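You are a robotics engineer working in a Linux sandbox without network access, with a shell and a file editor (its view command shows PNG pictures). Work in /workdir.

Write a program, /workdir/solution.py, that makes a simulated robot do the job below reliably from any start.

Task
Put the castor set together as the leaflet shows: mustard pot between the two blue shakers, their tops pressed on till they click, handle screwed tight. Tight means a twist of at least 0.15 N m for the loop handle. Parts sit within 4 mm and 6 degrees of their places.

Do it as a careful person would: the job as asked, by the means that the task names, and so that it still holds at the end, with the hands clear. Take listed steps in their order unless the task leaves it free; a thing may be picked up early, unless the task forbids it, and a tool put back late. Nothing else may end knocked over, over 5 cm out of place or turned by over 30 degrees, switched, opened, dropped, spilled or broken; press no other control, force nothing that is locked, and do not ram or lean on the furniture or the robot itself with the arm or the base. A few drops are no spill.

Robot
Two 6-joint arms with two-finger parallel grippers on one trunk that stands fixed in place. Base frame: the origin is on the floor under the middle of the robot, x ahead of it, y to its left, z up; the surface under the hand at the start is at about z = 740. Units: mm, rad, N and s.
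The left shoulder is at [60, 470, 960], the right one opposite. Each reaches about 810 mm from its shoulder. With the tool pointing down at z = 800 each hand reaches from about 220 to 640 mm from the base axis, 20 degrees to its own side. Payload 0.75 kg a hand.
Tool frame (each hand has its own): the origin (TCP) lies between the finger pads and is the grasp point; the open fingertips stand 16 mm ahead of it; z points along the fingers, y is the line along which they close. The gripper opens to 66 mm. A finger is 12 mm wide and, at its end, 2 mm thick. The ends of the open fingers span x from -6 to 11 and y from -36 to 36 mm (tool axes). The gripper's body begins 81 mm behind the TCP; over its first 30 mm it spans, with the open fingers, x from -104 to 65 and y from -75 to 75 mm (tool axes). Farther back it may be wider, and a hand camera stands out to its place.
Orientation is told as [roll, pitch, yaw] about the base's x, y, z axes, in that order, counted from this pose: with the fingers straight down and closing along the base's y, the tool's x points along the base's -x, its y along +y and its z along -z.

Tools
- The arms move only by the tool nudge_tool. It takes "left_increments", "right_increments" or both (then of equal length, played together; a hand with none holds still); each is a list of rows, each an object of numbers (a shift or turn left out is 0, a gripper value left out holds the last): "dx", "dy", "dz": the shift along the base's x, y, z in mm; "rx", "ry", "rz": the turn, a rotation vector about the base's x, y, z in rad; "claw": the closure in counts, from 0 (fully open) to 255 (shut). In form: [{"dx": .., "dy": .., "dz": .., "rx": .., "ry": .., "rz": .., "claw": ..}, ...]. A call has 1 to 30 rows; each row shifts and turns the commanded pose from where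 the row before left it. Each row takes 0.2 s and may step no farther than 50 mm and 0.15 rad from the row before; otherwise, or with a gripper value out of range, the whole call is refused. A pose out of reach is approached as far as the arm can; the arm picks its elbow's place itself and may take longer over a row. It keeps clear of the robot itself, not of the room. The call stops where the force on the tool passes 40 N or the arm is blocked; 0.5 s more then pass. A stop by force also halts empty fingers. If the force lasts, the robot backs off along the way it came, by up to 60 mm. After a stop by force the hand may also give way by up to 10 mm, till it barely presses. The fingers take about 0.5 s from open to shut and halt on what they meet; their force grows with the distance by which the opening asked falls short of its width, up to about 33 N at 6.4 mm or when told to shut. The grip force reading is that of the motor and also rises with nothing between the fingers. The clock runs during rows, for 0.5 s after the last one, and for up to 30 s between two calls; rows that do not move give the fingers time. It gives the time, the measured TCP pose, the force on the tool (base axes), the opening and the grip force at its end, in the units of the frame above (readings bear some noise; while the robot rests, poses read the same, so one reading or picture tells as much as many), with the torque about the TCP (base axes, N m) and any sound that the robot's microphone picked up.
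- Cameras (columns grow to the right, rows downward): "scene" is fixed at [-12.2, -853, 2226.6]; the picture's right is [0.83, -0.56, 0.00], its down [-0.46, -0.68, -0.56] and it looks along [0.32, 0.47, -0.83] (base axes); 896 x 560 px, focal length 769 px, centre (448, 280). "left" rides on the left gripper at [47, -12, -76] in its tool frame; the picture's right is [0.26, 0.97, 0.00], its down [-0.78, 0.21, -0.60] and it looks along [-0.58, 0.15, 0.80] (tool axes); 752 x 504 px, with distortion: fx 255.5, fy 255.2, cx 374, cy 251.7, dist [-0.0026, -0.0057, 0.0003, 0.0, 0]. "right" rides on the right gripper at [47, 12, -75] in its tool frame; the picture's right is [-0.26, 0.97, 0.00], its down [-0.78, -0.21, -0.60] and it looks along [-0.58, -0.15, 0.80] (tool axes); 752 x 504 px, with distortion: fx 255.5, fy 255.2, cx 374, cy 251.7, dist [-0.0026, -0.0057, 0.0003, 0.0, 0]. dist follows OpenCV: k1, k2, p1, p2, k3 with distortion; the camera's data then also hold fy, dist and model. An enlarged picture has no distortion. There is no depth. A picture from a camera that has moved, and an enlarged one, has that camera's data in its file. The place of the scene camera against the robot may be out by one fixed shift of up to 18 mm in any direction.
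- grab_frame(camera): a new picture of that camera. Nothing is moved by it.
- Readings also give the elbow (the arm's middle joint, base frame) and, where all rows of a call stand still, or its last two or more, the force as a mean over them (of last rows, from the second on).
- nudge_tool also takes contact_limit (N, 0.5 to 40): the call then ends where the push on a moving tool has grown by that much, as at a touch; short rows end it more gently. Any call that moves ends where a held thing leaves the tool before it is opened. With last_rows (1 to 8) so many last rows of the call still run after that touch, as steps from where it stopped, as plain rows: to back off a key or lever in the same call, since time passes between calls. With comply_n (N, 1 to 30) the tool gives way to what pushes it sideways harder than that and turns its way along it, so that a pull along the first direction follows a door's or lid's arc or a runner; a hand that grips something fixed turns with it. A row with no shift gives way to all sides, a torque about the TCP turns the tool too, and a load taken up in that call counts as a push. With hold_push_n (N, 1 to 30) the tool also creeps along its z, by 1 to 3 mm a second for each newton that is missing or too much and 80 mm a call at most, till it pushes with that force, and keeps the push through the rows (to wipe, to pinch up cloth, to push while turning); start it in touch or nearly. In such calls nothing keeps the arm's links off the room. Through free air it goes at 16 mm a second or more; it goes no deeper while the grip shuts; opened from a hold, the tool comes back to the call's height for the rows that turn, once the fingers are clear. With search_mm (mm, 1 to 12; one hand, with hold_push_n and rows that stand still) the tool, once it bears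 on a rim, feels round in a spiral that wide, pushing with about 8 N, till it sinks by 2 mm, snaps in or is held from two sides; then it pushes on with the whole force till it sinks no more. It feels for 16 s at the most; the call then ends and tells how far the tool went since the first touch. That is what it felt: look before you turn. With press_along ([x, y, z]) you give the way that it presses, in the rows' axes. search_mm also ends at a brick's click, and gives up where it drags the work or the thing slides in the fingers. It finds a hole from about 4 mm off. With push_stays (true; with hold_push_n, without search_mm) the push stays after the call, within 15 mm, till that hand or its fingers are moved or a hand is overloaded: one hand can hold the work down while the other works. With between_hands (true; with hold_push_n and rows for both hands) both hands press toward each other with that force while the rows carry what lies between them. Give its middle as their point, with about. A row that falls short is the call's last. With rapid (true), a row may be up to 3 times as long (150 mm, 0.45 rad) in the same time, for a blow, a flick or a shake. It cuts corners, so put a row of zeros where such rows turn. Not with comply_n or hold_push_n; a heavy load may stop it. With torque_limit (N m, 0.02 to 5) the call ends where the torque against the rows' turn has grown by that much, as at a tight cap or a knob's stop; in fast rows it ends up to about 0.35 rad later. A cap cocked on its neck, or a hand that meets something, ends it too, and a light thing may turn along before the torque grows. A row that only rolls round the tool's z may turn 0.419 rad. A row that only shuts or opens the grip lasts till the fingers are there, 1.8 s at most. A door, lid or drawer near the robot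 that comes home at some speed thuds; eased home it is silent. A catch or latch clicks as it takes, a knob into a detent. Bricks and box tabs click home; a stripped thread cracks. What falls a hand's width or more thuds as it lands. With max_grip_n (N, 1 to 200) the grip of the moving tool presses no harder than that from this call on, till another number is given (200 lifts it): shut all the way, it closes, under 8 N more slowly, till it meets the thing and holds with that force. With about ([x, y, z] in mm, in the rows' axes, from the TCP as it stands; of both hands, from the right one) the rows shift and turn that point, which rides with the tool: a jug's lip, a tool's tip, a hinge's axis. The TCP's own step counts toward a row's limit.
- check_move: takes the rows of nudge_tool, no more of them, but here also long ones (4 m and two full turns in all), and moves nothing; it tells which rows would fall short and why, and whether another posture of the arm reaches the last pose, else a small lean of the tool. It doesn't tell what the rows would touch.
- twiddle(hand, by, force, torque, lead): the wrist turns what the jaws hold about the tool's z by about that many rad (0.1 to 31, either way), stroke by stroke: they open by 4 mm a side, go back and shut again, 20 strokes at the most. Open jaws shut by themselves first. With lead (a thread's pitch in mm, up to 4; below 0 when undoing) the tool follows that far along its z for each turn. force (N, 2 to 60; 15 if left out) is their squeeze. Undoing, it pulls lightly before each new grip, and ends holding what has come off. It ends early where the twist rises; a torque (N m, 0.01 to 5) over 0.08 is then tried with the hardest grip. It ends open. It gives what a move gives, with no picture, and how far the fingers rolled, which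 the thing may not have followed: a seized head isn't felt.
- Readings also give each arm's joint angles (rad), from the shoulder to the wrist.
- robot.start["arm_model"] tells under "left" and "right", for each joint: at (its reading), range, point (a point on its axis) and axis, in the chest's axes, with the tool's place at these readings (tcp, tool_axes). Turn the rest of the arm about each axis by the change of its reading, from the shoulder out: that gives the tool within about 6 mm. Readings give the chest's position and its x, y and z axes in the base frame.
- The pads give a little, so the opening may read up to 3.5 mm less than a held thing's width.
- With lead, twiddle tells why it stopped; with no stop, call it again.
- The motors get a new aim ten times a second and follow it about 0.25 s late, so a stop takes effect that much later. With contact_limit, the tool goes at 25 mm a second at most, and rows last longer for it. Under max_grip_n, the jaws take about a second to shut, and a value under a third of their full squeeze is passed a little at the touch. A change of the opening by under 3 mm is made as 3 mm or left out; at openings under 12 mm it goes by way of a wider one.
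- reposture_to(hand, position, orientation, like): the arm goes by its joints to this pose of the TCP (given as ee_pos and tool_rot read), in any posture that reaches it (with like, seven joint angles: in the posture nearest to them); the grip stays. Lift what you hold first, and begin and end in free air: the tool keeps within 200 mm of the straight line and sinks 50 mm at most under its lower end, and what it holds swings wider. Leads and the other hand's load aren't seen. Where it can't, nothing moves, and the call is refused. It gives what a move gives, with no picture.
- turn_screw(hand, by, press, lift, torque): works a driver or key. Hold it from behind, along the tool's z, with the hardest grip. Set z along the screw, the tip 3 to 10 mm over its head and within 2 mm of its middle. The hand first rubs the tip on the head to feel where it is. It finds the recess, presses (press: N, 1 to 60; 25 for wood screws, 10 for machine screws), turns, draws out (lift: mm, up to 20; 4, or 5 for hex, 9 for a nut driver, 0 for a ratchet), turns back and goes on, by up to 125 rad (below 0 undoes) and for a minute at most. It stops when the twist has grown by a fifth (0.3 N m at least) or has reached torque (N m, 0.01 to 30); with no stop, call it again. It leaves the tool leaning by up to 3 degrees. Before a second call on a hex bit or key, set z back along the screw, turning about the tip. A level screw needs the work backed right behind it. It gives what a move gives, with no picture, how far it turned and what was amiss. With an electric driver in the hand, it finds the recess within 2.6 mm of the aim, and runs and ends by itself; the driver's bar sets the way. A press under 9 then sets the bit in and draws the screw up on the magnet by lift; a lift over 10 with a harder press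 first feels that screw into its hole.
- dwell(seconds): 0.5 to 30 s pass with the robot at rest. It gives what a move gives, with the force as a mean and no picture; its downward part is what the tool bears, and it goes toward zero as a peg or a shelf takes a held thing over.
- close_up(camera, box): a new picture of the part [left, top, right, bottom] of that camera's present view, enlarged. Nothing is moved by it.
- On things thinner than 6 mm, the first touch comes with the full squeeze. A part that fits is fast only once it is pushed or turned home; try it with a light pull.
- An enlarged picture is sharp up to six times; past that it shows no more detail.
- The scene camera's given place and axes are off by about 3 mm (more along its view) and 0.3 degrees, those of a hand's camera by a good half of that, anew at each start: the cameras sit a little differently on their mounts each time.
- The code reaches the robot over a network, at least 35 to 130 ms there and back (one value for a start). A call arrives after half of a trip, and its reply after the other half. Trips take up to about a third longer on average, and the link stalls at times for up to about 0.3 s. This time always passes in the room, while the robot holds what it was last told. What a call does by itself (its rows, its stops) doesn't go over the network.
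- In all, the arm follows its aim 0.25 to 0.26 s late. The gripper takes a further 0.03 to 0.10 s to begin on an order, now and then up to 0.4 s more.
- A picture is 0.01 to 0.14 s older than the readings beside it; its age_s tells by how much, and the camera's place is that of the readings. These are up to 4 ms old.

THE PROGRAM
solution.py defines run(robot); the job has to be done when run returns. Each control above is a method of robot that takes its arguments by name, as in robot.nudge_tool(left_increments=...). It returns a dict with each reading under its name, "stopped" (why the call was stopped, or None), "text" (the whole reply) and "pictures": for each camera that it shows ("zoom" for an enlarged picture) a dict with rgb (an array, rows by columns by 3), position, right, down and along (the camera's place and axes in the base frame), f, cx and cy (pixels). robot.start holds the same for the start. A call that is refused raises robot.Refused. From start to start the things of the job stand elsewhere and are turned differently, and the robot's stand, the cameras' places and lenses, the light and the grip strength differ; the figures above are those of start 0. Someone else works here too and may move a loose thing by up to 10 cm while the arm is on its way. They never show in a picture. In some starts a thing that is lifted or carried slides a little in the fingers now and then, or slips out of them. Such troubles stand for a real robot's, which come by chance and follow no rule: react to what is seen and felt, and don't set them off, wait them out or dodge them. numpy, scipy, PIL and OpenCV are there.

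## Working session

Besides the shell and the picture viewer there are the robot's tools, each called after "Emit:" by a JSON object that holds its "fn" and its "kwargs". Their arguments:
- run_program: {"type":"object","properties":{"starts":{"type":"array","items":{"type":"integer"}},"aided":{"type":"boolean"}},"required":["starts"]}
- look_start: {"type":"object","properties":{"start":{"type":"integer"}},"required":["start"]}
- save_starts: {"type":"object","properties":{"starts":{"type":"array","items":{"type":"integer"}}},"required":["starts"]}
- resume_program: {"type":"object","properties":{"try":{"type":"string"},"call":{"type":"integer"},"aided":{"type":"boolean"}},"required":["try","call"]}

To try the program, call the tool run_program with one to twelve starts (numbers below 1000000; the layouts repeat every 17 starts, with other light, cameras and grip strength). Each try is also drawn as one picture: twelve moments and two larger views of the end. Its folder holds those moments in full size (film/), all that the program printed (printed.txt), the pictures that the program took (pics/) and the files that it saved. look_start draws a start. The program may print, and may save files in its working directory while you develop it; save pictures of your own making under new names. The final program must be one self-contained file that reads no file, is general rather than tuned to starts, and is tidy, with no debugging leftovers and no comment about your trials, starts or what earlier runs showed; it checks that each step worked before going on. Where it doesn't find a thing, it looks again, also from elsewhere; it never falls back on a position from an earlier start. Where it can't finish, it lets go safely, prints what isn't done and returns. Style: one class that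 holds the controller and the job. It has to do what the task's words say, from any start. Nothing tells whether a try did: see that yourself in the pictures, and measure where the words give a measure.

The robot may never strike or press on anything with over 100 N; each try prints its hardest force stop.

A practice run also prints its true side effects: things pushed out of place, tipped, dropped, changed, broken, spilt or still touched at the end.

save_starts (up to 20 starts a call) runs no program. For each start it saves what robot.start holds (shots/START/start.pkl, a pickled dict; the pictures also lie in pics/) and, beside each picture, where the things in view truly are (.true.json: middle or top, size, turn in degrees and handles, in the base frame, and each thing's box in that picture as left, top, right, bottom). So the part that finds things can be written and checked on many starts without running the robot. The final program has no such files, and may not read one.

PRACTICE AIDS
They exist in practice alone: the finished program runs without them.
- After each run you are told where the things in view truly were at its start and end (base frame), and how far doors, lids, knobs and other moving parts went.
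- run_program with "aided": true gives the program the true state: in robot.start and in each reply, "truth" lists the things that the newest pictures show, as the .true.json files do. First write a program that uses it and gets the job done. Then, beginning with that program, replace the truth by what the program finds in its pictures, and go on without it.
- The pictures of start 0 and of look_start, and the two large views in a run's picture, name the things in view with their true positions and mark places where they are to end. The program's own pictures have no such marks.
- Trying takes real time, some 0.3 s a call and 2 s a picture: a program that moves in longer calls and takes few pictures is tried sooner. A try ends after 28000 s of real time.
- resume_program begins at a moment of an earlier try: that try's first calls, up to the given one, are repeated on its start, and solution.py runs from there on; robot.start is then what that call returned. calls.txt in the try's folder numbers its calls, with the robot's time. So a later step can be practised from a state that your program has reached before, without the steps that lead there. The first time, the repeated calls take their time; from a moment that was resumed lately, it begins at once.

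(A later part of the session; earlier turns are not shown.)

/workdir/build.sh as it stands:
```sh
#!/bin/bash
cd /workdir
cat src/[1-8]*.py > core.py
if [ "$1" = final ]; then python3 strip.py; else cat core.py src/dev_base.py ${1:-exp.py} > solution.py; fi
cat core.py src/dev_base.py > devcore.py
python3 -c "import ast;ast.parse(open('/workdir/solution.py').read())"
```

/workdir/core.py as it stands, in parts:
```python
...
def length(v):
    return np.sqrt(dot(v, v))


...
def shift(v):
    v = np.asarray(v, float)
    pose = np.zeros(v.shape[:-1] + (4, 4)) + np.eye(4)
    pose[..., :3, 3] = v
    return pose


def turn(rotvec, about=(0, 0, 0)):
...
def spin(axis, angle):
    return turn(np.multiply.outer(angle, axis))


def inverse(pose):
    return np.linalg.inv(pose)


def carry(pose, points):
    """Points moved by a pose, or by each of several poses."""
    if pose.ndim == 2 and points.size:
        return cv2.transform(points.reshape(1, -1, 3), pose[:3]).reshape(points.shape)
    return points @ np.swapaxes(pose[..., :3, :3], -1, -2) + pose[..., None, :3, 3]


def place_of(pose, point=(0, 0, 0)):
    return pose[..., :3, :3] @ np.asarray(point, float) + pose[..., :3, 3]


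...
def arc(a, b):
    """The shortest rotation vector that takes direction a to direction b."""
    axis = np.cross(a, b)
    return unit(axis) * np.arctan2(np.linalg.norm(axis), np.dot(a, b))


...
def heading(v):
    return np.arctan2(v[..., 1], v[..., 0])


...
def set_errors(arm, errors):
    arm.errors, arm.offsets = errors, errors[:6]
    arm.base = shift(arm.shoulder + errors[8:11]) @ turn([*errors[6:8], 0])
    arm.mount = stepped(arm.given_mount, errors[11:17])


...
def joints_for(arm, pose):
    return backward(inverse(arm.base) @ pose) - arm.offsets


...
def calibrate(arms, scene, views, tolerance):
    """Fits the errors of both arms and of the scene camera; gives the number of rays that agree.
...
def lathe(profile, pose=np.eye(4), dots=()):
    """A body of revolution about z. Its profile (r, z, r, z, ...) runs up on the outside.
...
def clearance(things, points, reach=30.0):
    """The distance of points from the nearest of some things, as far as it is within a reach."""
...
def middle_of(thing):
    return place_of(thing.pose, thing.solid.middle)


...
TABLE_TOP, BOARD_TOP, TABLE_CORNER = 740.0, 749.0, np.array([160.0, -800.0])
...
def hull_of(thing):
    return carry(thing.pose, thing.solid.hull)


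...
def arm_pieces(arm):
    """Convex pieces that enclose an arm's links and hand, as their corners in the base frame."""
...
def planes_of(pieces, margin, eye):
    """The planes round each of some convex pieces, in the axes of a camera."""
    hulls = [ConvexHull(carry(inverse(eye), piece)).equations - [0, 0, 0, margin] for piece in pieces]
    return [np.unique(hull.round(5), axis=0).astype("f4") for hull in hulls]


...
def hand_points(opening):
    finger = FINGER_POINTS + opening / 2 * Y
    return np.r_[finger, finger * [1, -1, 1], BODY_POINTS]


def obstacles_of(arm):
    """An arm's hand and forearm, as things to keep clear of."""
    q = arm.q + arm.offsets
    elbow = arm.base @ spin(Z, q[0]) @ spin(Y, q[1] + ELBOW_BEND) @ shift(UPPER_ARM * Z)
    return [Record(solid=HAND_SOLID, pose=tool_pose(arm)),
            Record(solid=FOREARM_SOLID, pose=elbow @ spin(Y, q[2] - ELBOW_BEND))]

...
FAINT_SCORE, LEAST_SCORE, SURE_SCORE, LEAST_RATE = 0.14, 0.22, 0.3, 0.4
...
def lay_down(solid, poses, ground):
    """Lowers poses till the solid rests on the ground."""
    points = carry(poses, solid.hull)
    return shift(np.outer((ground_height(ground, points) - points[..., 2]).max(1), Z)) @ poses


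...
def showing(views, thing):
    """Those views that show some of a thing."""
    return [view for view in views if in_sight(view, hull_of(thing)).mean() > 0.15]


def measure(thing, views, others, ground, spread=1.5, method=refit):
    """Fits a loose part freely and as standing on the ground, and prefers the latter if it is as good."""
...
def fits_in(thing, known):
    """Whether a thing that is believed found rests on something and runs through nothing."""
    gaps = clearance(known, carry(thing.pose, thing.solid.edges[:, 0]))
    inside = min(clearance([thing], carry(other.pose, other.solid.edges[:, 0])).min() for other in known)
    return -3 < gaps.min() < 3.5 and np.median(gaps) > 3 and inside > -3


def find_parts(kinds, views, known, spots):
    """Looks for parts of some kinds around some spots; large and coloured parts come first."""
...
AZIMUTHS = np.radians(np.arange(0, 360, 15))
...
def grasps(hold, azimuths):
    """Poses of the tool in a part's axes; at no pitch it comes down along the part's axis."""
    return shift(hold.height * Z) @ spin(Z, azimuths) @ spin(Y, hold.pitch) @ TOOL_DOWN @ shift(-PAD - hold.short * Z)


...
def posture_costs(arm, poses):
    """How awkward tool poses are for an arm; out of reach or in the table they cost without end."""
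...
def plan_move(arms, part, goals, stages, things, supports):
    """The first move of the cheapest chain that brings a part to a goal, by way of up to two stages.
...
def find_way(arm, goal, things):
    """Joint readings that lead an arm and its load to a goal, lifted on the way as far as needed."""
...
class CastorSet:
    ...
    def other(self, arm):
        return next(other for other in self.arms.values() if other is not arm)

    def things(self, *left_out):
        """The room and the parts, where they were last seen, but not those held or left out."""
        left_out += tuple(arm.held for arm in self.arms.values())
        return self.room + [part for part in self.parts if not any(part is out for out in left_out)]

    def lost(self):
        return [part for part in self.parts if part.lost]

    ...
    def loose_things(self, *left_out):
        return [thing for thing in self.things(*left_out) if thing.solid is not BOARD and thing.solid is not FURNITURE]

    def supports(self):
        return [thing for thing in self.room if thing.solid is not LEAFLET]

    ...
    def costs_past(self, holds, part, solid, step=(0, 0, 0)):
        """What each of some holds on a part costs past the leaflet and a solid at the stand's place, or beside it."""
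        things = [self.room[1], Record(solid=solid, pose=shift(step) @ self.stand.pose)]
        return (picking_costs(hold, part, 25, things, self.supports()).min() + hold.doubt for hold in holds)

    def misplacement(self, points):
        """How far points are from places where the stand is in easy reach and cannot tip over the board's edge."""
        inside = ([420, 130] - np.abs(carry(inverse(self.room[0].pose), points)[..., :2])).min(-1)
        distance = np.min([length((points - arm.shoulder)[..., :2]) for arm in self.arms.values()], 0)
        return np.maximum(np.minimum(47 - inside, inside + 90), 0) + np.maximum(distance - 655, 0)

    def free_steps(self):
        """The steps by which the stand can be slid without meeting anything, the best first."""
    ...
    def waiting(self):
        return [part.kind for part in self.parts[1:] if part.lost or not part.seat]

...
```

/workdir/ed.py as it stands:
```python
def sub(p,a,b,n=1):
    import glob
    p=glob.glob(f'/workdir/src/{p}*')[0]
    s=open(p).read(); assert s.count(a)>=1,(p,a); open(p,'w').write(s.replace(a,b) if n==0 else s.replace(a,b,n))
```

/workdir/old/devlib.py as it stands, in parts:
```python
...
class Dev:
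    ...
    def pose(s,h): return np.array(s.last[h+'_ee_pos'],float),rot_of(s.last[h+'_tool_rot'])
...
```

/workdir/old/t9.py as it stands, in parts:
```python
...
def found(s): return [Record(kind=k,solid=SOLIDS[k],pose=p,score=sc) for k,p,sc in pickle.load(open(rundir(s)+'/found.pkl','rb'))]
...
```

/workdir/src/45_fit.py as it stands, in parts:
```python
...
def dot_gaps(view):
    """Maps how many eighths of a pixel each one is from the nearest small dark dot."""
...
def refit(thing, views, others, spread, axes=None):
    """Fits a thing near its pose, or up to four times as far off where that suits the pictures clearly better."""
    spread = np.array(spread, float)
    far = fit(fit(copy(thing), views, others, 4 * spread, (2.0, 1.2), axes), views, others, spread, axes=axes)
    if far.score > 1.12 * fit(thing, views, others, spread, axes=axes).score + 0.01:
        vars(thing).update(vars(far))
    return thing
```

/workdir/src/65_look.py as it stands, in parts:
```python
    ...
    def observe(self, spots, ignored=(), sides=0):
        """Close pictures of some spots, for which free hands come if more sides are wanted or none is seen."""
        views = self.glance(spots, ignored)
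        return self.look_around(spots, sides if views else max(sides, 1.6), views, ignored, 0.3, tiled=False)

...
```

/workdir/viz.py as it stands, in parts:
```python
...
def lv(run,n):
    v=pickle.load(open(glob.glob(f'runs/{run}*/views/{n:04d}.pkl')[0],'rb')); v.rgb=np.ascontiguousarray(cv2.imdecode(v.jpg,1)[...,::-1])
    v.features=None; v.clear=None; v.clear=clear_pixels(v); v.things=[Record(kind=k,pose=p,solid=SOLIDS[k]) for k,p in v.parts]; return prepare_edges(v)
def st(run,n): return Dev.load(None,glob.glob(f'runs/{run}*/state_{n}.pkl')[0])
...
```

```bash
cd /workdir && cp -r src old/src_pre_tidy && cat > /tmp/tidy.py <<'EOF'
from ed import sub
sub('40', """        lathe([3.8, 0, 9.8, 0, 11, 1.5, 9.2, 14, 4.8, 22, 4.6, 45.5, 7.7, 51.3, 4.5, 57.5, 5.7, 69, 0, 69, 0, 12, 3.8, 12]),
""", """        lathe([3.8, 0, 9.8, 0, 11, 1.5, 9.2, 14, 4.8, 22, 4.6, 45.5, 7.7, 51.3, 4.5, 57.5, 5.7, 69, 0, 69,
               0, 12, 3.8, 12]),
""")
sub('45', """        gaps = cv2.remap(dot_gaps(view), *spots, cv2.INTER_LINEAR, borderValue=255) / 80 / length(beside - pixels)[:, None]
""", """        gaps = cv2.remap(dot_gaps(view), *spots, cv2.INTER_LINEAR, borderValue=255)
        gaps = gaps / 80 / length(beside - pixels)[:, None]
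""")
sub('45', """    soft = cv2.GaussianBlur(cv2.dilate(response, np.ones((1, 2 * int(0.7 * blur / pitch) + 1))), (0, 1), 0.7 * blur / pitch)
""", """    softness = 0.7 * blur / pitch
    soft = cv2.GaussianBlur(cv2.dilate(response, np.ones((1, 2 * int(softness) + 1))), (0, 1), softness)
""")
sub('50', """        upright = copy(thing)
        upright.pose = lay_down(thing.solid, turn([arc(thing.pose[:3, 2], Z)], middle_of(thing)) @ thing.pose, ground)[0]
""", """        upright, righting = copy(thing), turn([arc(thing.pose[:3, 2], Z)], middle_of(thing))
        upright.pose = lay_down(thing.solid, righting @ thing.pose, ground)[0]
""")
sub('50', """                if thing.kind in missing and thing.score > max(LEAST_SCORE, 0.7 * best) and fits_in(thing, known + found):
""", """                likely = thing.kind in missing and thing.score > max(LEAST_SCORE, 0.7 * best)
                if likely and fits_in(thing, known + found):
""")
sub('55', """    costs = np.column_stack([hold.doubt + np.r_[hold.guess, posture_costs(hold.arm, poses @ grasps(hold, AZIMUTHS)).min(1)]
                             for hold in holds])
""", """    costs = np.column_stack([
        hold.doubt + np.r_[hold.guess, posture_costs(hold.arm, poses @ grasps(hold, AZIMUTHS)).min(1)]
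        for hold in holds])
""")
sub('65', """        blockers = planes_of([piece for arm in self.arms.values() if arm is not own for piece in arm_pieces(arm)], 2, pose)
""", """        pieces = [piece for arm in self.arms.values() if arm is not own for piece in arm_pieces(arm)]
        blockers = planes_of(pieces, 2, pose)
""")
sub('65', """            if find_way(arm, joints_for(arm, pose), self.things() + (obstacles_of(self.other(arm)) if self.other(arm).held else [])):
""", """            if find_way(arm, joints_for(arm, pose), self.lasting_obstacles(arm)):
""")
sub('65', """        obstacles = self.things() + (obstacles_of(other) if other.held else [])
        poses = poses[clearance(obstacles, carry(poses, hand_points(arm.opening)[::3]), 36).min(1) > 35][:count]
""", """        gaps = clearance(self.lasting_obstacles(arm), carry(poses, hand_points(arm.opening)[::3]), 36)
        poses = poses[gaps.min(1) > 35][:count]
""")
sub('65', """    def viewpoints(self, arm, spots, grain, ignored, count):
""", """    def lasting_obstacles(self, arm):
        \"\"\"All things, and the other arm if it holds a part and so cannot make way.\"\"\"
        return self.things() + (obstacles_of(self.other(arm)) if self.other(arm).held else [])

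    def viewpoints(self, arm, spots, grain, ignored, count):
""")
sub('65', """        level = shift([*place_of(board.pose)[:2], BOARD_TOP]) @ spin(Z, heading(board.pose[:3, 0])) @ inverse(board.pose)
""", """        flat = shift([*place_of(board.pose)[:2], BOARD_TOP]) @ spin(Z, heading(board.pose[:3, 0]))
        level = flat @ inverse(board.pose)
""")
sub('65', """        places = [stand.pose] + [found.pose for found in find_parts(["stand"], views, self.things(*load, *self.lost()), spots)]
""", """        others = self.things(*load, *self.lost())
        places = [stand.pose] + [found.pose for found in find_parts(["stand"], views, others, spots)]
""")
sub('65', """            seen = refit(copy(part), showing(views, part), self.things(part), [1.5, 1.5, 0.3, 0, 0, part.solid.turns[2]])
""", """            spread = [1.5, 1.5, 0.3, 0, 0, part.solid.turns[2]]
            seen = refit(copy(part), showing(views, part), self.things(part), spread)
""")
sub('65', """                seen = refit(copy(part), showing(views, part), self.things(part), 0.7 * np.r_[1, 1, 0.5, part.solid.turns / 2])
""", """                spread = 0.7 * np.r_[1, 1, 0.5, part.solid.turns / 2]
                seen = refit(copy(part), showing(views, part), self.things(part), spread)
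""")
sub('70', """        part.lost = measure(part, self.observe(hull_of(part), [part]), self.things(part), self.ground).score < SURE_SCORE
""", """        views = self.observe(hull_of(part), [part])
        part.lost = measure(part, views, self.things(part), self.ground).score < SURE_SCORE
""")
sub('80', """            if length(offset[:2]) < 8 and abs(offset[2]) < 3.6 and length(lean) < 0.09 and (part.clicked or part.kind != "top"):
""", """            in_place = length(offset[:2]) < 8 and abs(offset[2]) < 3.6 and length(lean) < 0.09
            if in_place and (part.clicked or part.kind != "top"):
""")
sub('80', """        plan = plan_move(self.arms.values(), part, goals, list(stages), self.loose_things(part, *ignored), self.supports())
""", """        things = self.loose_things(part, *ignored)
        plan = plan_move(self.arms.values(), part, goals, list(stages), things, self.supports())
""")
sub('80', """        steps = [step for step in self.free_steps() if self.misplacement(here + step) < max(self.misplacement(here) - 4, 4)]
""", """        allowed = max(self.misplacement(here) - 4, 4)
        steps = [step for step in self.free_steps() if self.misplacement(here + step) < allowed]
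""")
sub('80', """            costs = [min(self.costs_past(holds, part, self.stand.solid, 0.75 * step)) + length(step) / 30 for step in steps]
""", """            costs = [min(self.costs_past(holds, part, self.stand.solid, 0.75 * step)) + length(step) / 30
                     for step in steps]
""")
sub('80', """        undone = [f"the {kind} is not in its seat" for kind in self.waiting()] + ["the handle is not tight"] * (not self.tight)
""", """        undone = [f"the {kind} is not in its seat" for kind in self.waiting()]
        undone += [] if self.tight else ["the handle is not tight"]
""")
sub('30', '''    """Fits the errors of both arms and of the scene camera; gives the number of rays that agree.

    The tolerance is the angle by which the pictures may disagree so far.
    """''', '''    """Fits the errors of both arms and of the scene camera, and checks that the pictures then agree.

    The tolerance is the angle by which the pictures may disagree so far.
    """''')
EOF
python3 /tmp/tidy.py; grep -n "calibrate(" src/*; grep -n "return int((gaps" src/*; grep -rn "agree" runs/*/*/calls.log 2>/dev/null | head -3; ls runs | tail -3; cat strip.py; head -c 600 src/45_fit.py | head -5; tail -c 200 src/45_fit.py | cat -A | tail -3; tail -c 200 src/65_look.py | cat -A | tail -2
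```

```text
src/30_calib.py:71:def calibrate(arms, scene, views, tolerance):
src/65_look.py:170:            calibrate(self.arms, self.scene, wide, tolerance)
src/65_look.py:176:        calibrate(self.arms, self.scene, wide + views, 0.008)
src/30_calib.py:95:    return int((gaps < 0.002).sum())
036_start45
036_start46
036_start54
# final build: core without the development logging
import ast,re
src=open('core.py').read()+open('src/90_run.py').read(); lines=src.split('\n'); drop=set()
def islog(n): return isinstance(n,ast.Call) and isinstance(n.func,ast.Attribute) and n.func.attr in('log','save') and getattr(n.func.value,'id','')=='self'
def logstmt(s): return isinstance(s,ast.Expr) and (islog(s.value) or isinstance(s.value,ast.IfExp) and islog(s.value.body))
for n in ast.walk(ast.parse(src)):
    if isinstance(n,ast.stmt) and (logstmt(n) or isinstance(n,ast.If) and not n.orelse and all(map(logstmt,n.body))):
        drop|=set(range(n.lineno-1,n.end_lineno))
out='\n'.join(l for i,l in enumerate(lines) if i not in drop)
out=re.sub(r'\n{4,}','\n\n\n',out); out=re.sub(r'\n+\n(?=def |class |# -----)','\n\n\n',out); out=re.sub(r'(?m)^(# -----.*)\n\n\n','\\1\n\n',out)
ast.parse(out); assert 'self.log' not in out and 'self.save' not in out
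open('solution.py','w').write(out.rstrip()+'\n')
# ---------------------------------------------------------------- fitting shapes to pictures

def visible_edges(view, thing, others=(), most=300):
    """Points on those edges of a thing that a picture shows, in its own axes, with runs and normals."""
    solid = thing.solid
    if far.score > 1.12 * fit(thing, views, others, spread, axes=axes).score + 0.01:$
        vars(thing).update(vars(far))$
    return thing$
        self.log("unchecked", *[part.kind for part in unchecked])$
        self.look_for_lost()$
```

```bash
cd /workdir && sed -n 160,182p src/65_look.py; grep -rhi "calib\|rays" runs/0[12]*/calls.log runs/0[12]*/printed.txt 2>/dev/null | head -20; ls runs/036_start31
```

```text
        self.ground = ground_of(self.room)

    def spots_near_board(self, spacing, margin):
        x, y = np.mgrid[-420 - margin:421 + margin:spacing, -130 - margin:131 + margin:spacing]
        return carry(self.room[0].pose, np.dstack([x, y, 0.0 * x]).reshape(-1, 3))

    def survey(self):
        """Calibrates the robot and finds the room and the parts."""
        wide = self.calibration_views()
        for tolerance in (0.2, 0.012):
            calibrate(self.arms, self.scene, wide, tolerance)
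        self.find_room(wide)
        for view in wide:
            del view.rgb, view.ridges, view.gaps, view.clear
        spots = self.spots_near_board(40, 100)
        views = self.look_around(spots, 3.5, self.tiles("scene", spots, 0.5))
        calibrate(self.arms, self.scene, wide + views, 0.008)
        self.level(views)
        self.locate(views, self.spots_near_board(5, 145))

    def locate(self, views, spots):
        """Finds lost parts: where they were, in a seat, or around some spots."""
        if any(part.lost for part in [self.stand] + self.seated()):
calls.log
calls.txt
film
film.png
pics
printed.txt
solution.py
state_100.pkl
state_154.pkl
state_191.pkl
state_226.pkl
state_260.pkl
state_295.pkl
state_335.pkl
state_361.pkl
state_400.pkl
state_423.pkl
state_475.pkl
state_509.pkl
state_551.pkl
state_600.pkl
state_657.pkl
state_724.pkl
state_732.pkl
state_736.pkl
state_740.pkl
state_744.pkl
views
```

```bash
cd /workdir && cat src/dev_base.py | sed -n 15,45p | cut -c1-260; ls runs/036_start31/views | head -30 | tr '\n' ' '; sed -n 1,25p viz.py | cut -c1-220
```

```text
            self.last = h if name != 'close_up' else getattr(self, 'last', h)
            if name == 'close_up': print(self.ncall, 'pic', a['camera'], file=f)
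            else: print(self.ncall, name[:5], *(f'{k.split("_inc")[0]}={v}' for k, v in o.items()), *([r['time'], place_of(tool_pose(self.arms[h])), 'F', r[h+'_contact_force'], 'T', r[h+'_ft_torque'], 'w', r[h+'_width'], r[h+'_finger_force']] if h+'_ee_pos' in
        return r
    def picture(self, camera, box=None):
        v = CastorSet.picture(self, camera, box); v.n = self.ncall
        os.makedirs('views', exist_ok=True)
        w = Record(**{k: x for k, x in vars(v).items() if k not in ('clear', 'ridges', 'gaps', 'open', 'features', 'dots', 'rgb')})
        w.jpg = cv2.imencode('.jpg', v.rgb[..., ::-1], [1, 97])[1]; w.parts = [(p.kind, p.pose) for p in self.parts]; w.truth = self.truth
        pickle.dump(w, open(f'views/{v.n:04d}.pkl', 'wb'))
        return v
    def save(self, name='', path=None):
        d = {k: v for k, v in vars(self).items() if k not in ('robot', 'reply')}
        class P(pickle.Pickler):
            def persistent_id(_, o): return next((k for k, v in ALL.items() if v is o), None)
        P(open(path or f'state_{self.ncall}.pkl', 'wb')).dump(d)
        if not path: self.log('CHECKPOINT', name, self.ncall, 'cpu', round(time.process_time()), 'MB', __import__('resource').getrusage(0).ru_maxrss // 1024, time.strftime('%H:%M'))
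    @classmethod
    def load(cls, robot, path):
        class U(pickle.Unpickler):
            def persistent_load(_, k): return ALL[k]
        s = cls.__new__(cls); vars(s).update(U(open(path, 'rb')).load()); s.robot = robot; s.reply = getattr(robot, 'start', None)
        if robot: s.ncall0 = s.ncall
        return s
    def trace(self, e):
        import traceback
        if self.ncall > 1600 or self.patience < PATIENCE - 75: self.patience = 0
        return '' if type(e) is RuntimeError else traceback.format_exc()
    def true(self, thing):
        T = [t for t in self.truth if SHORT.get(t['name']) == thing.kind]
        if not T: return None
0007.pkl 0009.pkl 0011.pkl 0013.pkl 0015.pkl 0017.pkl 0019.pkl 0021.pkl 0023.pkl 0025.pkl 0028.pkl 0030.pkl 0032.pkl 0034.pkl 0036.pkl 0038.pkl 0040.pkl 0042.pkl 0044.pkl 0046.pkl 0047.pkl 0048.pkl 0049.pkl 0050.pkl 0051.pkl 0053.pkl 0054.pkl 0055.pkl 0056.pkl 0057.pkl from devcore import *
import glob
def lv(run,n):
    v=pickle.load(open(glob.glob(f'runs/{run}*/views/{n:04d}.pkl')[0],'rb')); v.rgb=np.ascontiguousarray(cv2.imdecode(v.jpg,1)[...,::-1])
    v.features=None; v.clear=None; v.clear=clear_pixels(v); v.things=[Record(kind=k,pose=p,solid=SOLIDS[k]) for k,p in v.parts]; return prepare_edges(v)
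def st(run,n): return Dev.load(None,glob.glob(f'runs/{run}*/state_{n}.pkl')[0])
def draw(v,things,others=(),im=None,k=1,col=(0,255,0)):
    im=cv2.resize(v.rgb,None,fx=k,fy=k,interpolation=cv2.INTER_CUBIC) if im is None else im
    for t in things:
        e=visible_edges(v,t,[o for o in list(others)+list(things) if o is not t])
        for p in (project(v,carry(t.pose,e.points))[0]+.5)*k-.5: cv2.circle(im,(int(p[0]*16),int(p[1]*16)),14,col,-1,cv2.LINE_AA,4)
    return im
def sheet(ims,cols,w,out='v/a.png',h=None):
    h=h or int(w*ims[0].shape[0]/ims[0].shape[1]); ims=[cv2.resize(i,(w,h),interpolation=cv2.INTER_AREA) for i in ims]
    ims+=[np.zeros_like(ims[0])]*(-len(ims)%cols)
    cv2.imwrite(out,np.vstack([np.hstack(ims[i:i+cols]) for i in range(0,len(ims),cols)])[...,::-1])
def crop(v,c,half,size=400):
    """virtual camera looking at c, upright, half-width in mm"""
    eye=place_of(v.pose); z=unit(c-eye); x=unit(np.cross(z,Z)) if abs(z[2])<.98 else unit(np.cross(z,X)); y=np.cross(z,x)
    P=shift(eye); P[:3,:3]=np.c_[x,y,z]; f=np.linalg.norm(c-eye)*size/2/half
    w=Record(pose=P,f=f,centre=np.array([size/2-.5]*2),camera=v.camera,size=np.array([size,size]),blockers=[p@inverse(v.pose)@P for p in v.blockers])
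    g=np.dstack(np.meshgrid(np.arange(size),np.arange(size))); pix,_=project(v,eye+100*rays_of(w,g)@P[:3,:3].T); pix=pix.astype('f4')
    w.rgb=cv2.remap(v.rgb,pix[...,0],pix[...,1],cv2.INTER_CUBIC); w.clear=cv2.remap(v.clear,pix[...,0],pix[...,1],cv2.INTER_NEAREST); return w
def ortho(v,P,u,w,ru,rw,k,step=10,grid=True,gain=1.):
    """warp picture onto plane through P's origin spanned by world dirs u (right), w (up)"""
```

```bash
cd /workdir && export OMP_NUM_THREADS=1 OPENBLAS_NUM_THREADS=1 && ./build.sh >/dev/null 2>&1; cat > /tmp/cnt.py <<'EOF'
import sys; sys.path.insert(0,'/workdir')
from viz import *
import os
for run in sys.argv[1:]:
    ns=sorted(int(f[:4]) for f in os.listdir(glob.glob(f'runs/{run}*')[0]+'/views'))[:19]
    views=[lv(run,n) for n in ns]
    first=min(int(f[6:-4]) for f in os.listdir(glob.glob(f'runs/{run}*')[0]) if f.startswith('state_'))
    d=st(run,first)
    for a in d.arms.values(): set_errors(a,np.zeros(17))
    d.scene.errors=np.zeros(6)
    print(run,[calibrate(d.arms,d.scene,views,t) for t in (0.2,0.012)],flush=True)
EOF
time python3 /tmp/cnt.py 036_start31 036_start23 036_start25 036_start32 036_start33 036_start41 036_start43 036_start38 036_start46 036_start54; ./build.sh final
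```

```text
036_start31 [1066, 1451]
036_start23 [1202, 1747]
036_start25 [1284, 1897]
036_start32 [2026, 2797]
036_start33 [1960, 2802]
036_start41 [1175, 1622]
036_start43 [1204, 1727]
036_start38 [1030, 1515]
036_start46 [1166, 1621]
036_start54 [1296, 1867]
real	1m1.864s
user	0m57.747s
sys	0m2.063s
```

```bash
cd /workdir && python3 - <<'EOF'
from ed import sub
sub('30', """    return int((gaps < 0.002).sum())
""", """    if (gaps < 0.002).sum() < 200:
        raise RuntimeError("the cameras' pictures do not agree")
""")
EOF
printf '\n\n' >> src/45_fit.py; printf '\n' >> src/65_look.py
./build.sh final; awk 'length>120' solution.py; wc -l solution.py; grep -n -B3 -A1 -- '# -----' solution.py | grep -n -A4 -B1 "return thing\|look_for_lost" ; python3 -m pyflakes solution.py 2>/dev/null; python3 -c "import solution"
```

```text
1932 solution.py
36---
37:703-    return thing
38-704-
39-705-
40-706:# ---------------------------------------------------------------- searching pictures for shapes
41-707-
--
67-1509-                    unchecked = [other for other in unchecked if other is not part]
68:1510-        self.look_for_lost()
69-1511-
70-1512:    # ------------------------------------------------------------ handling parts
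71-1513-
72---
```

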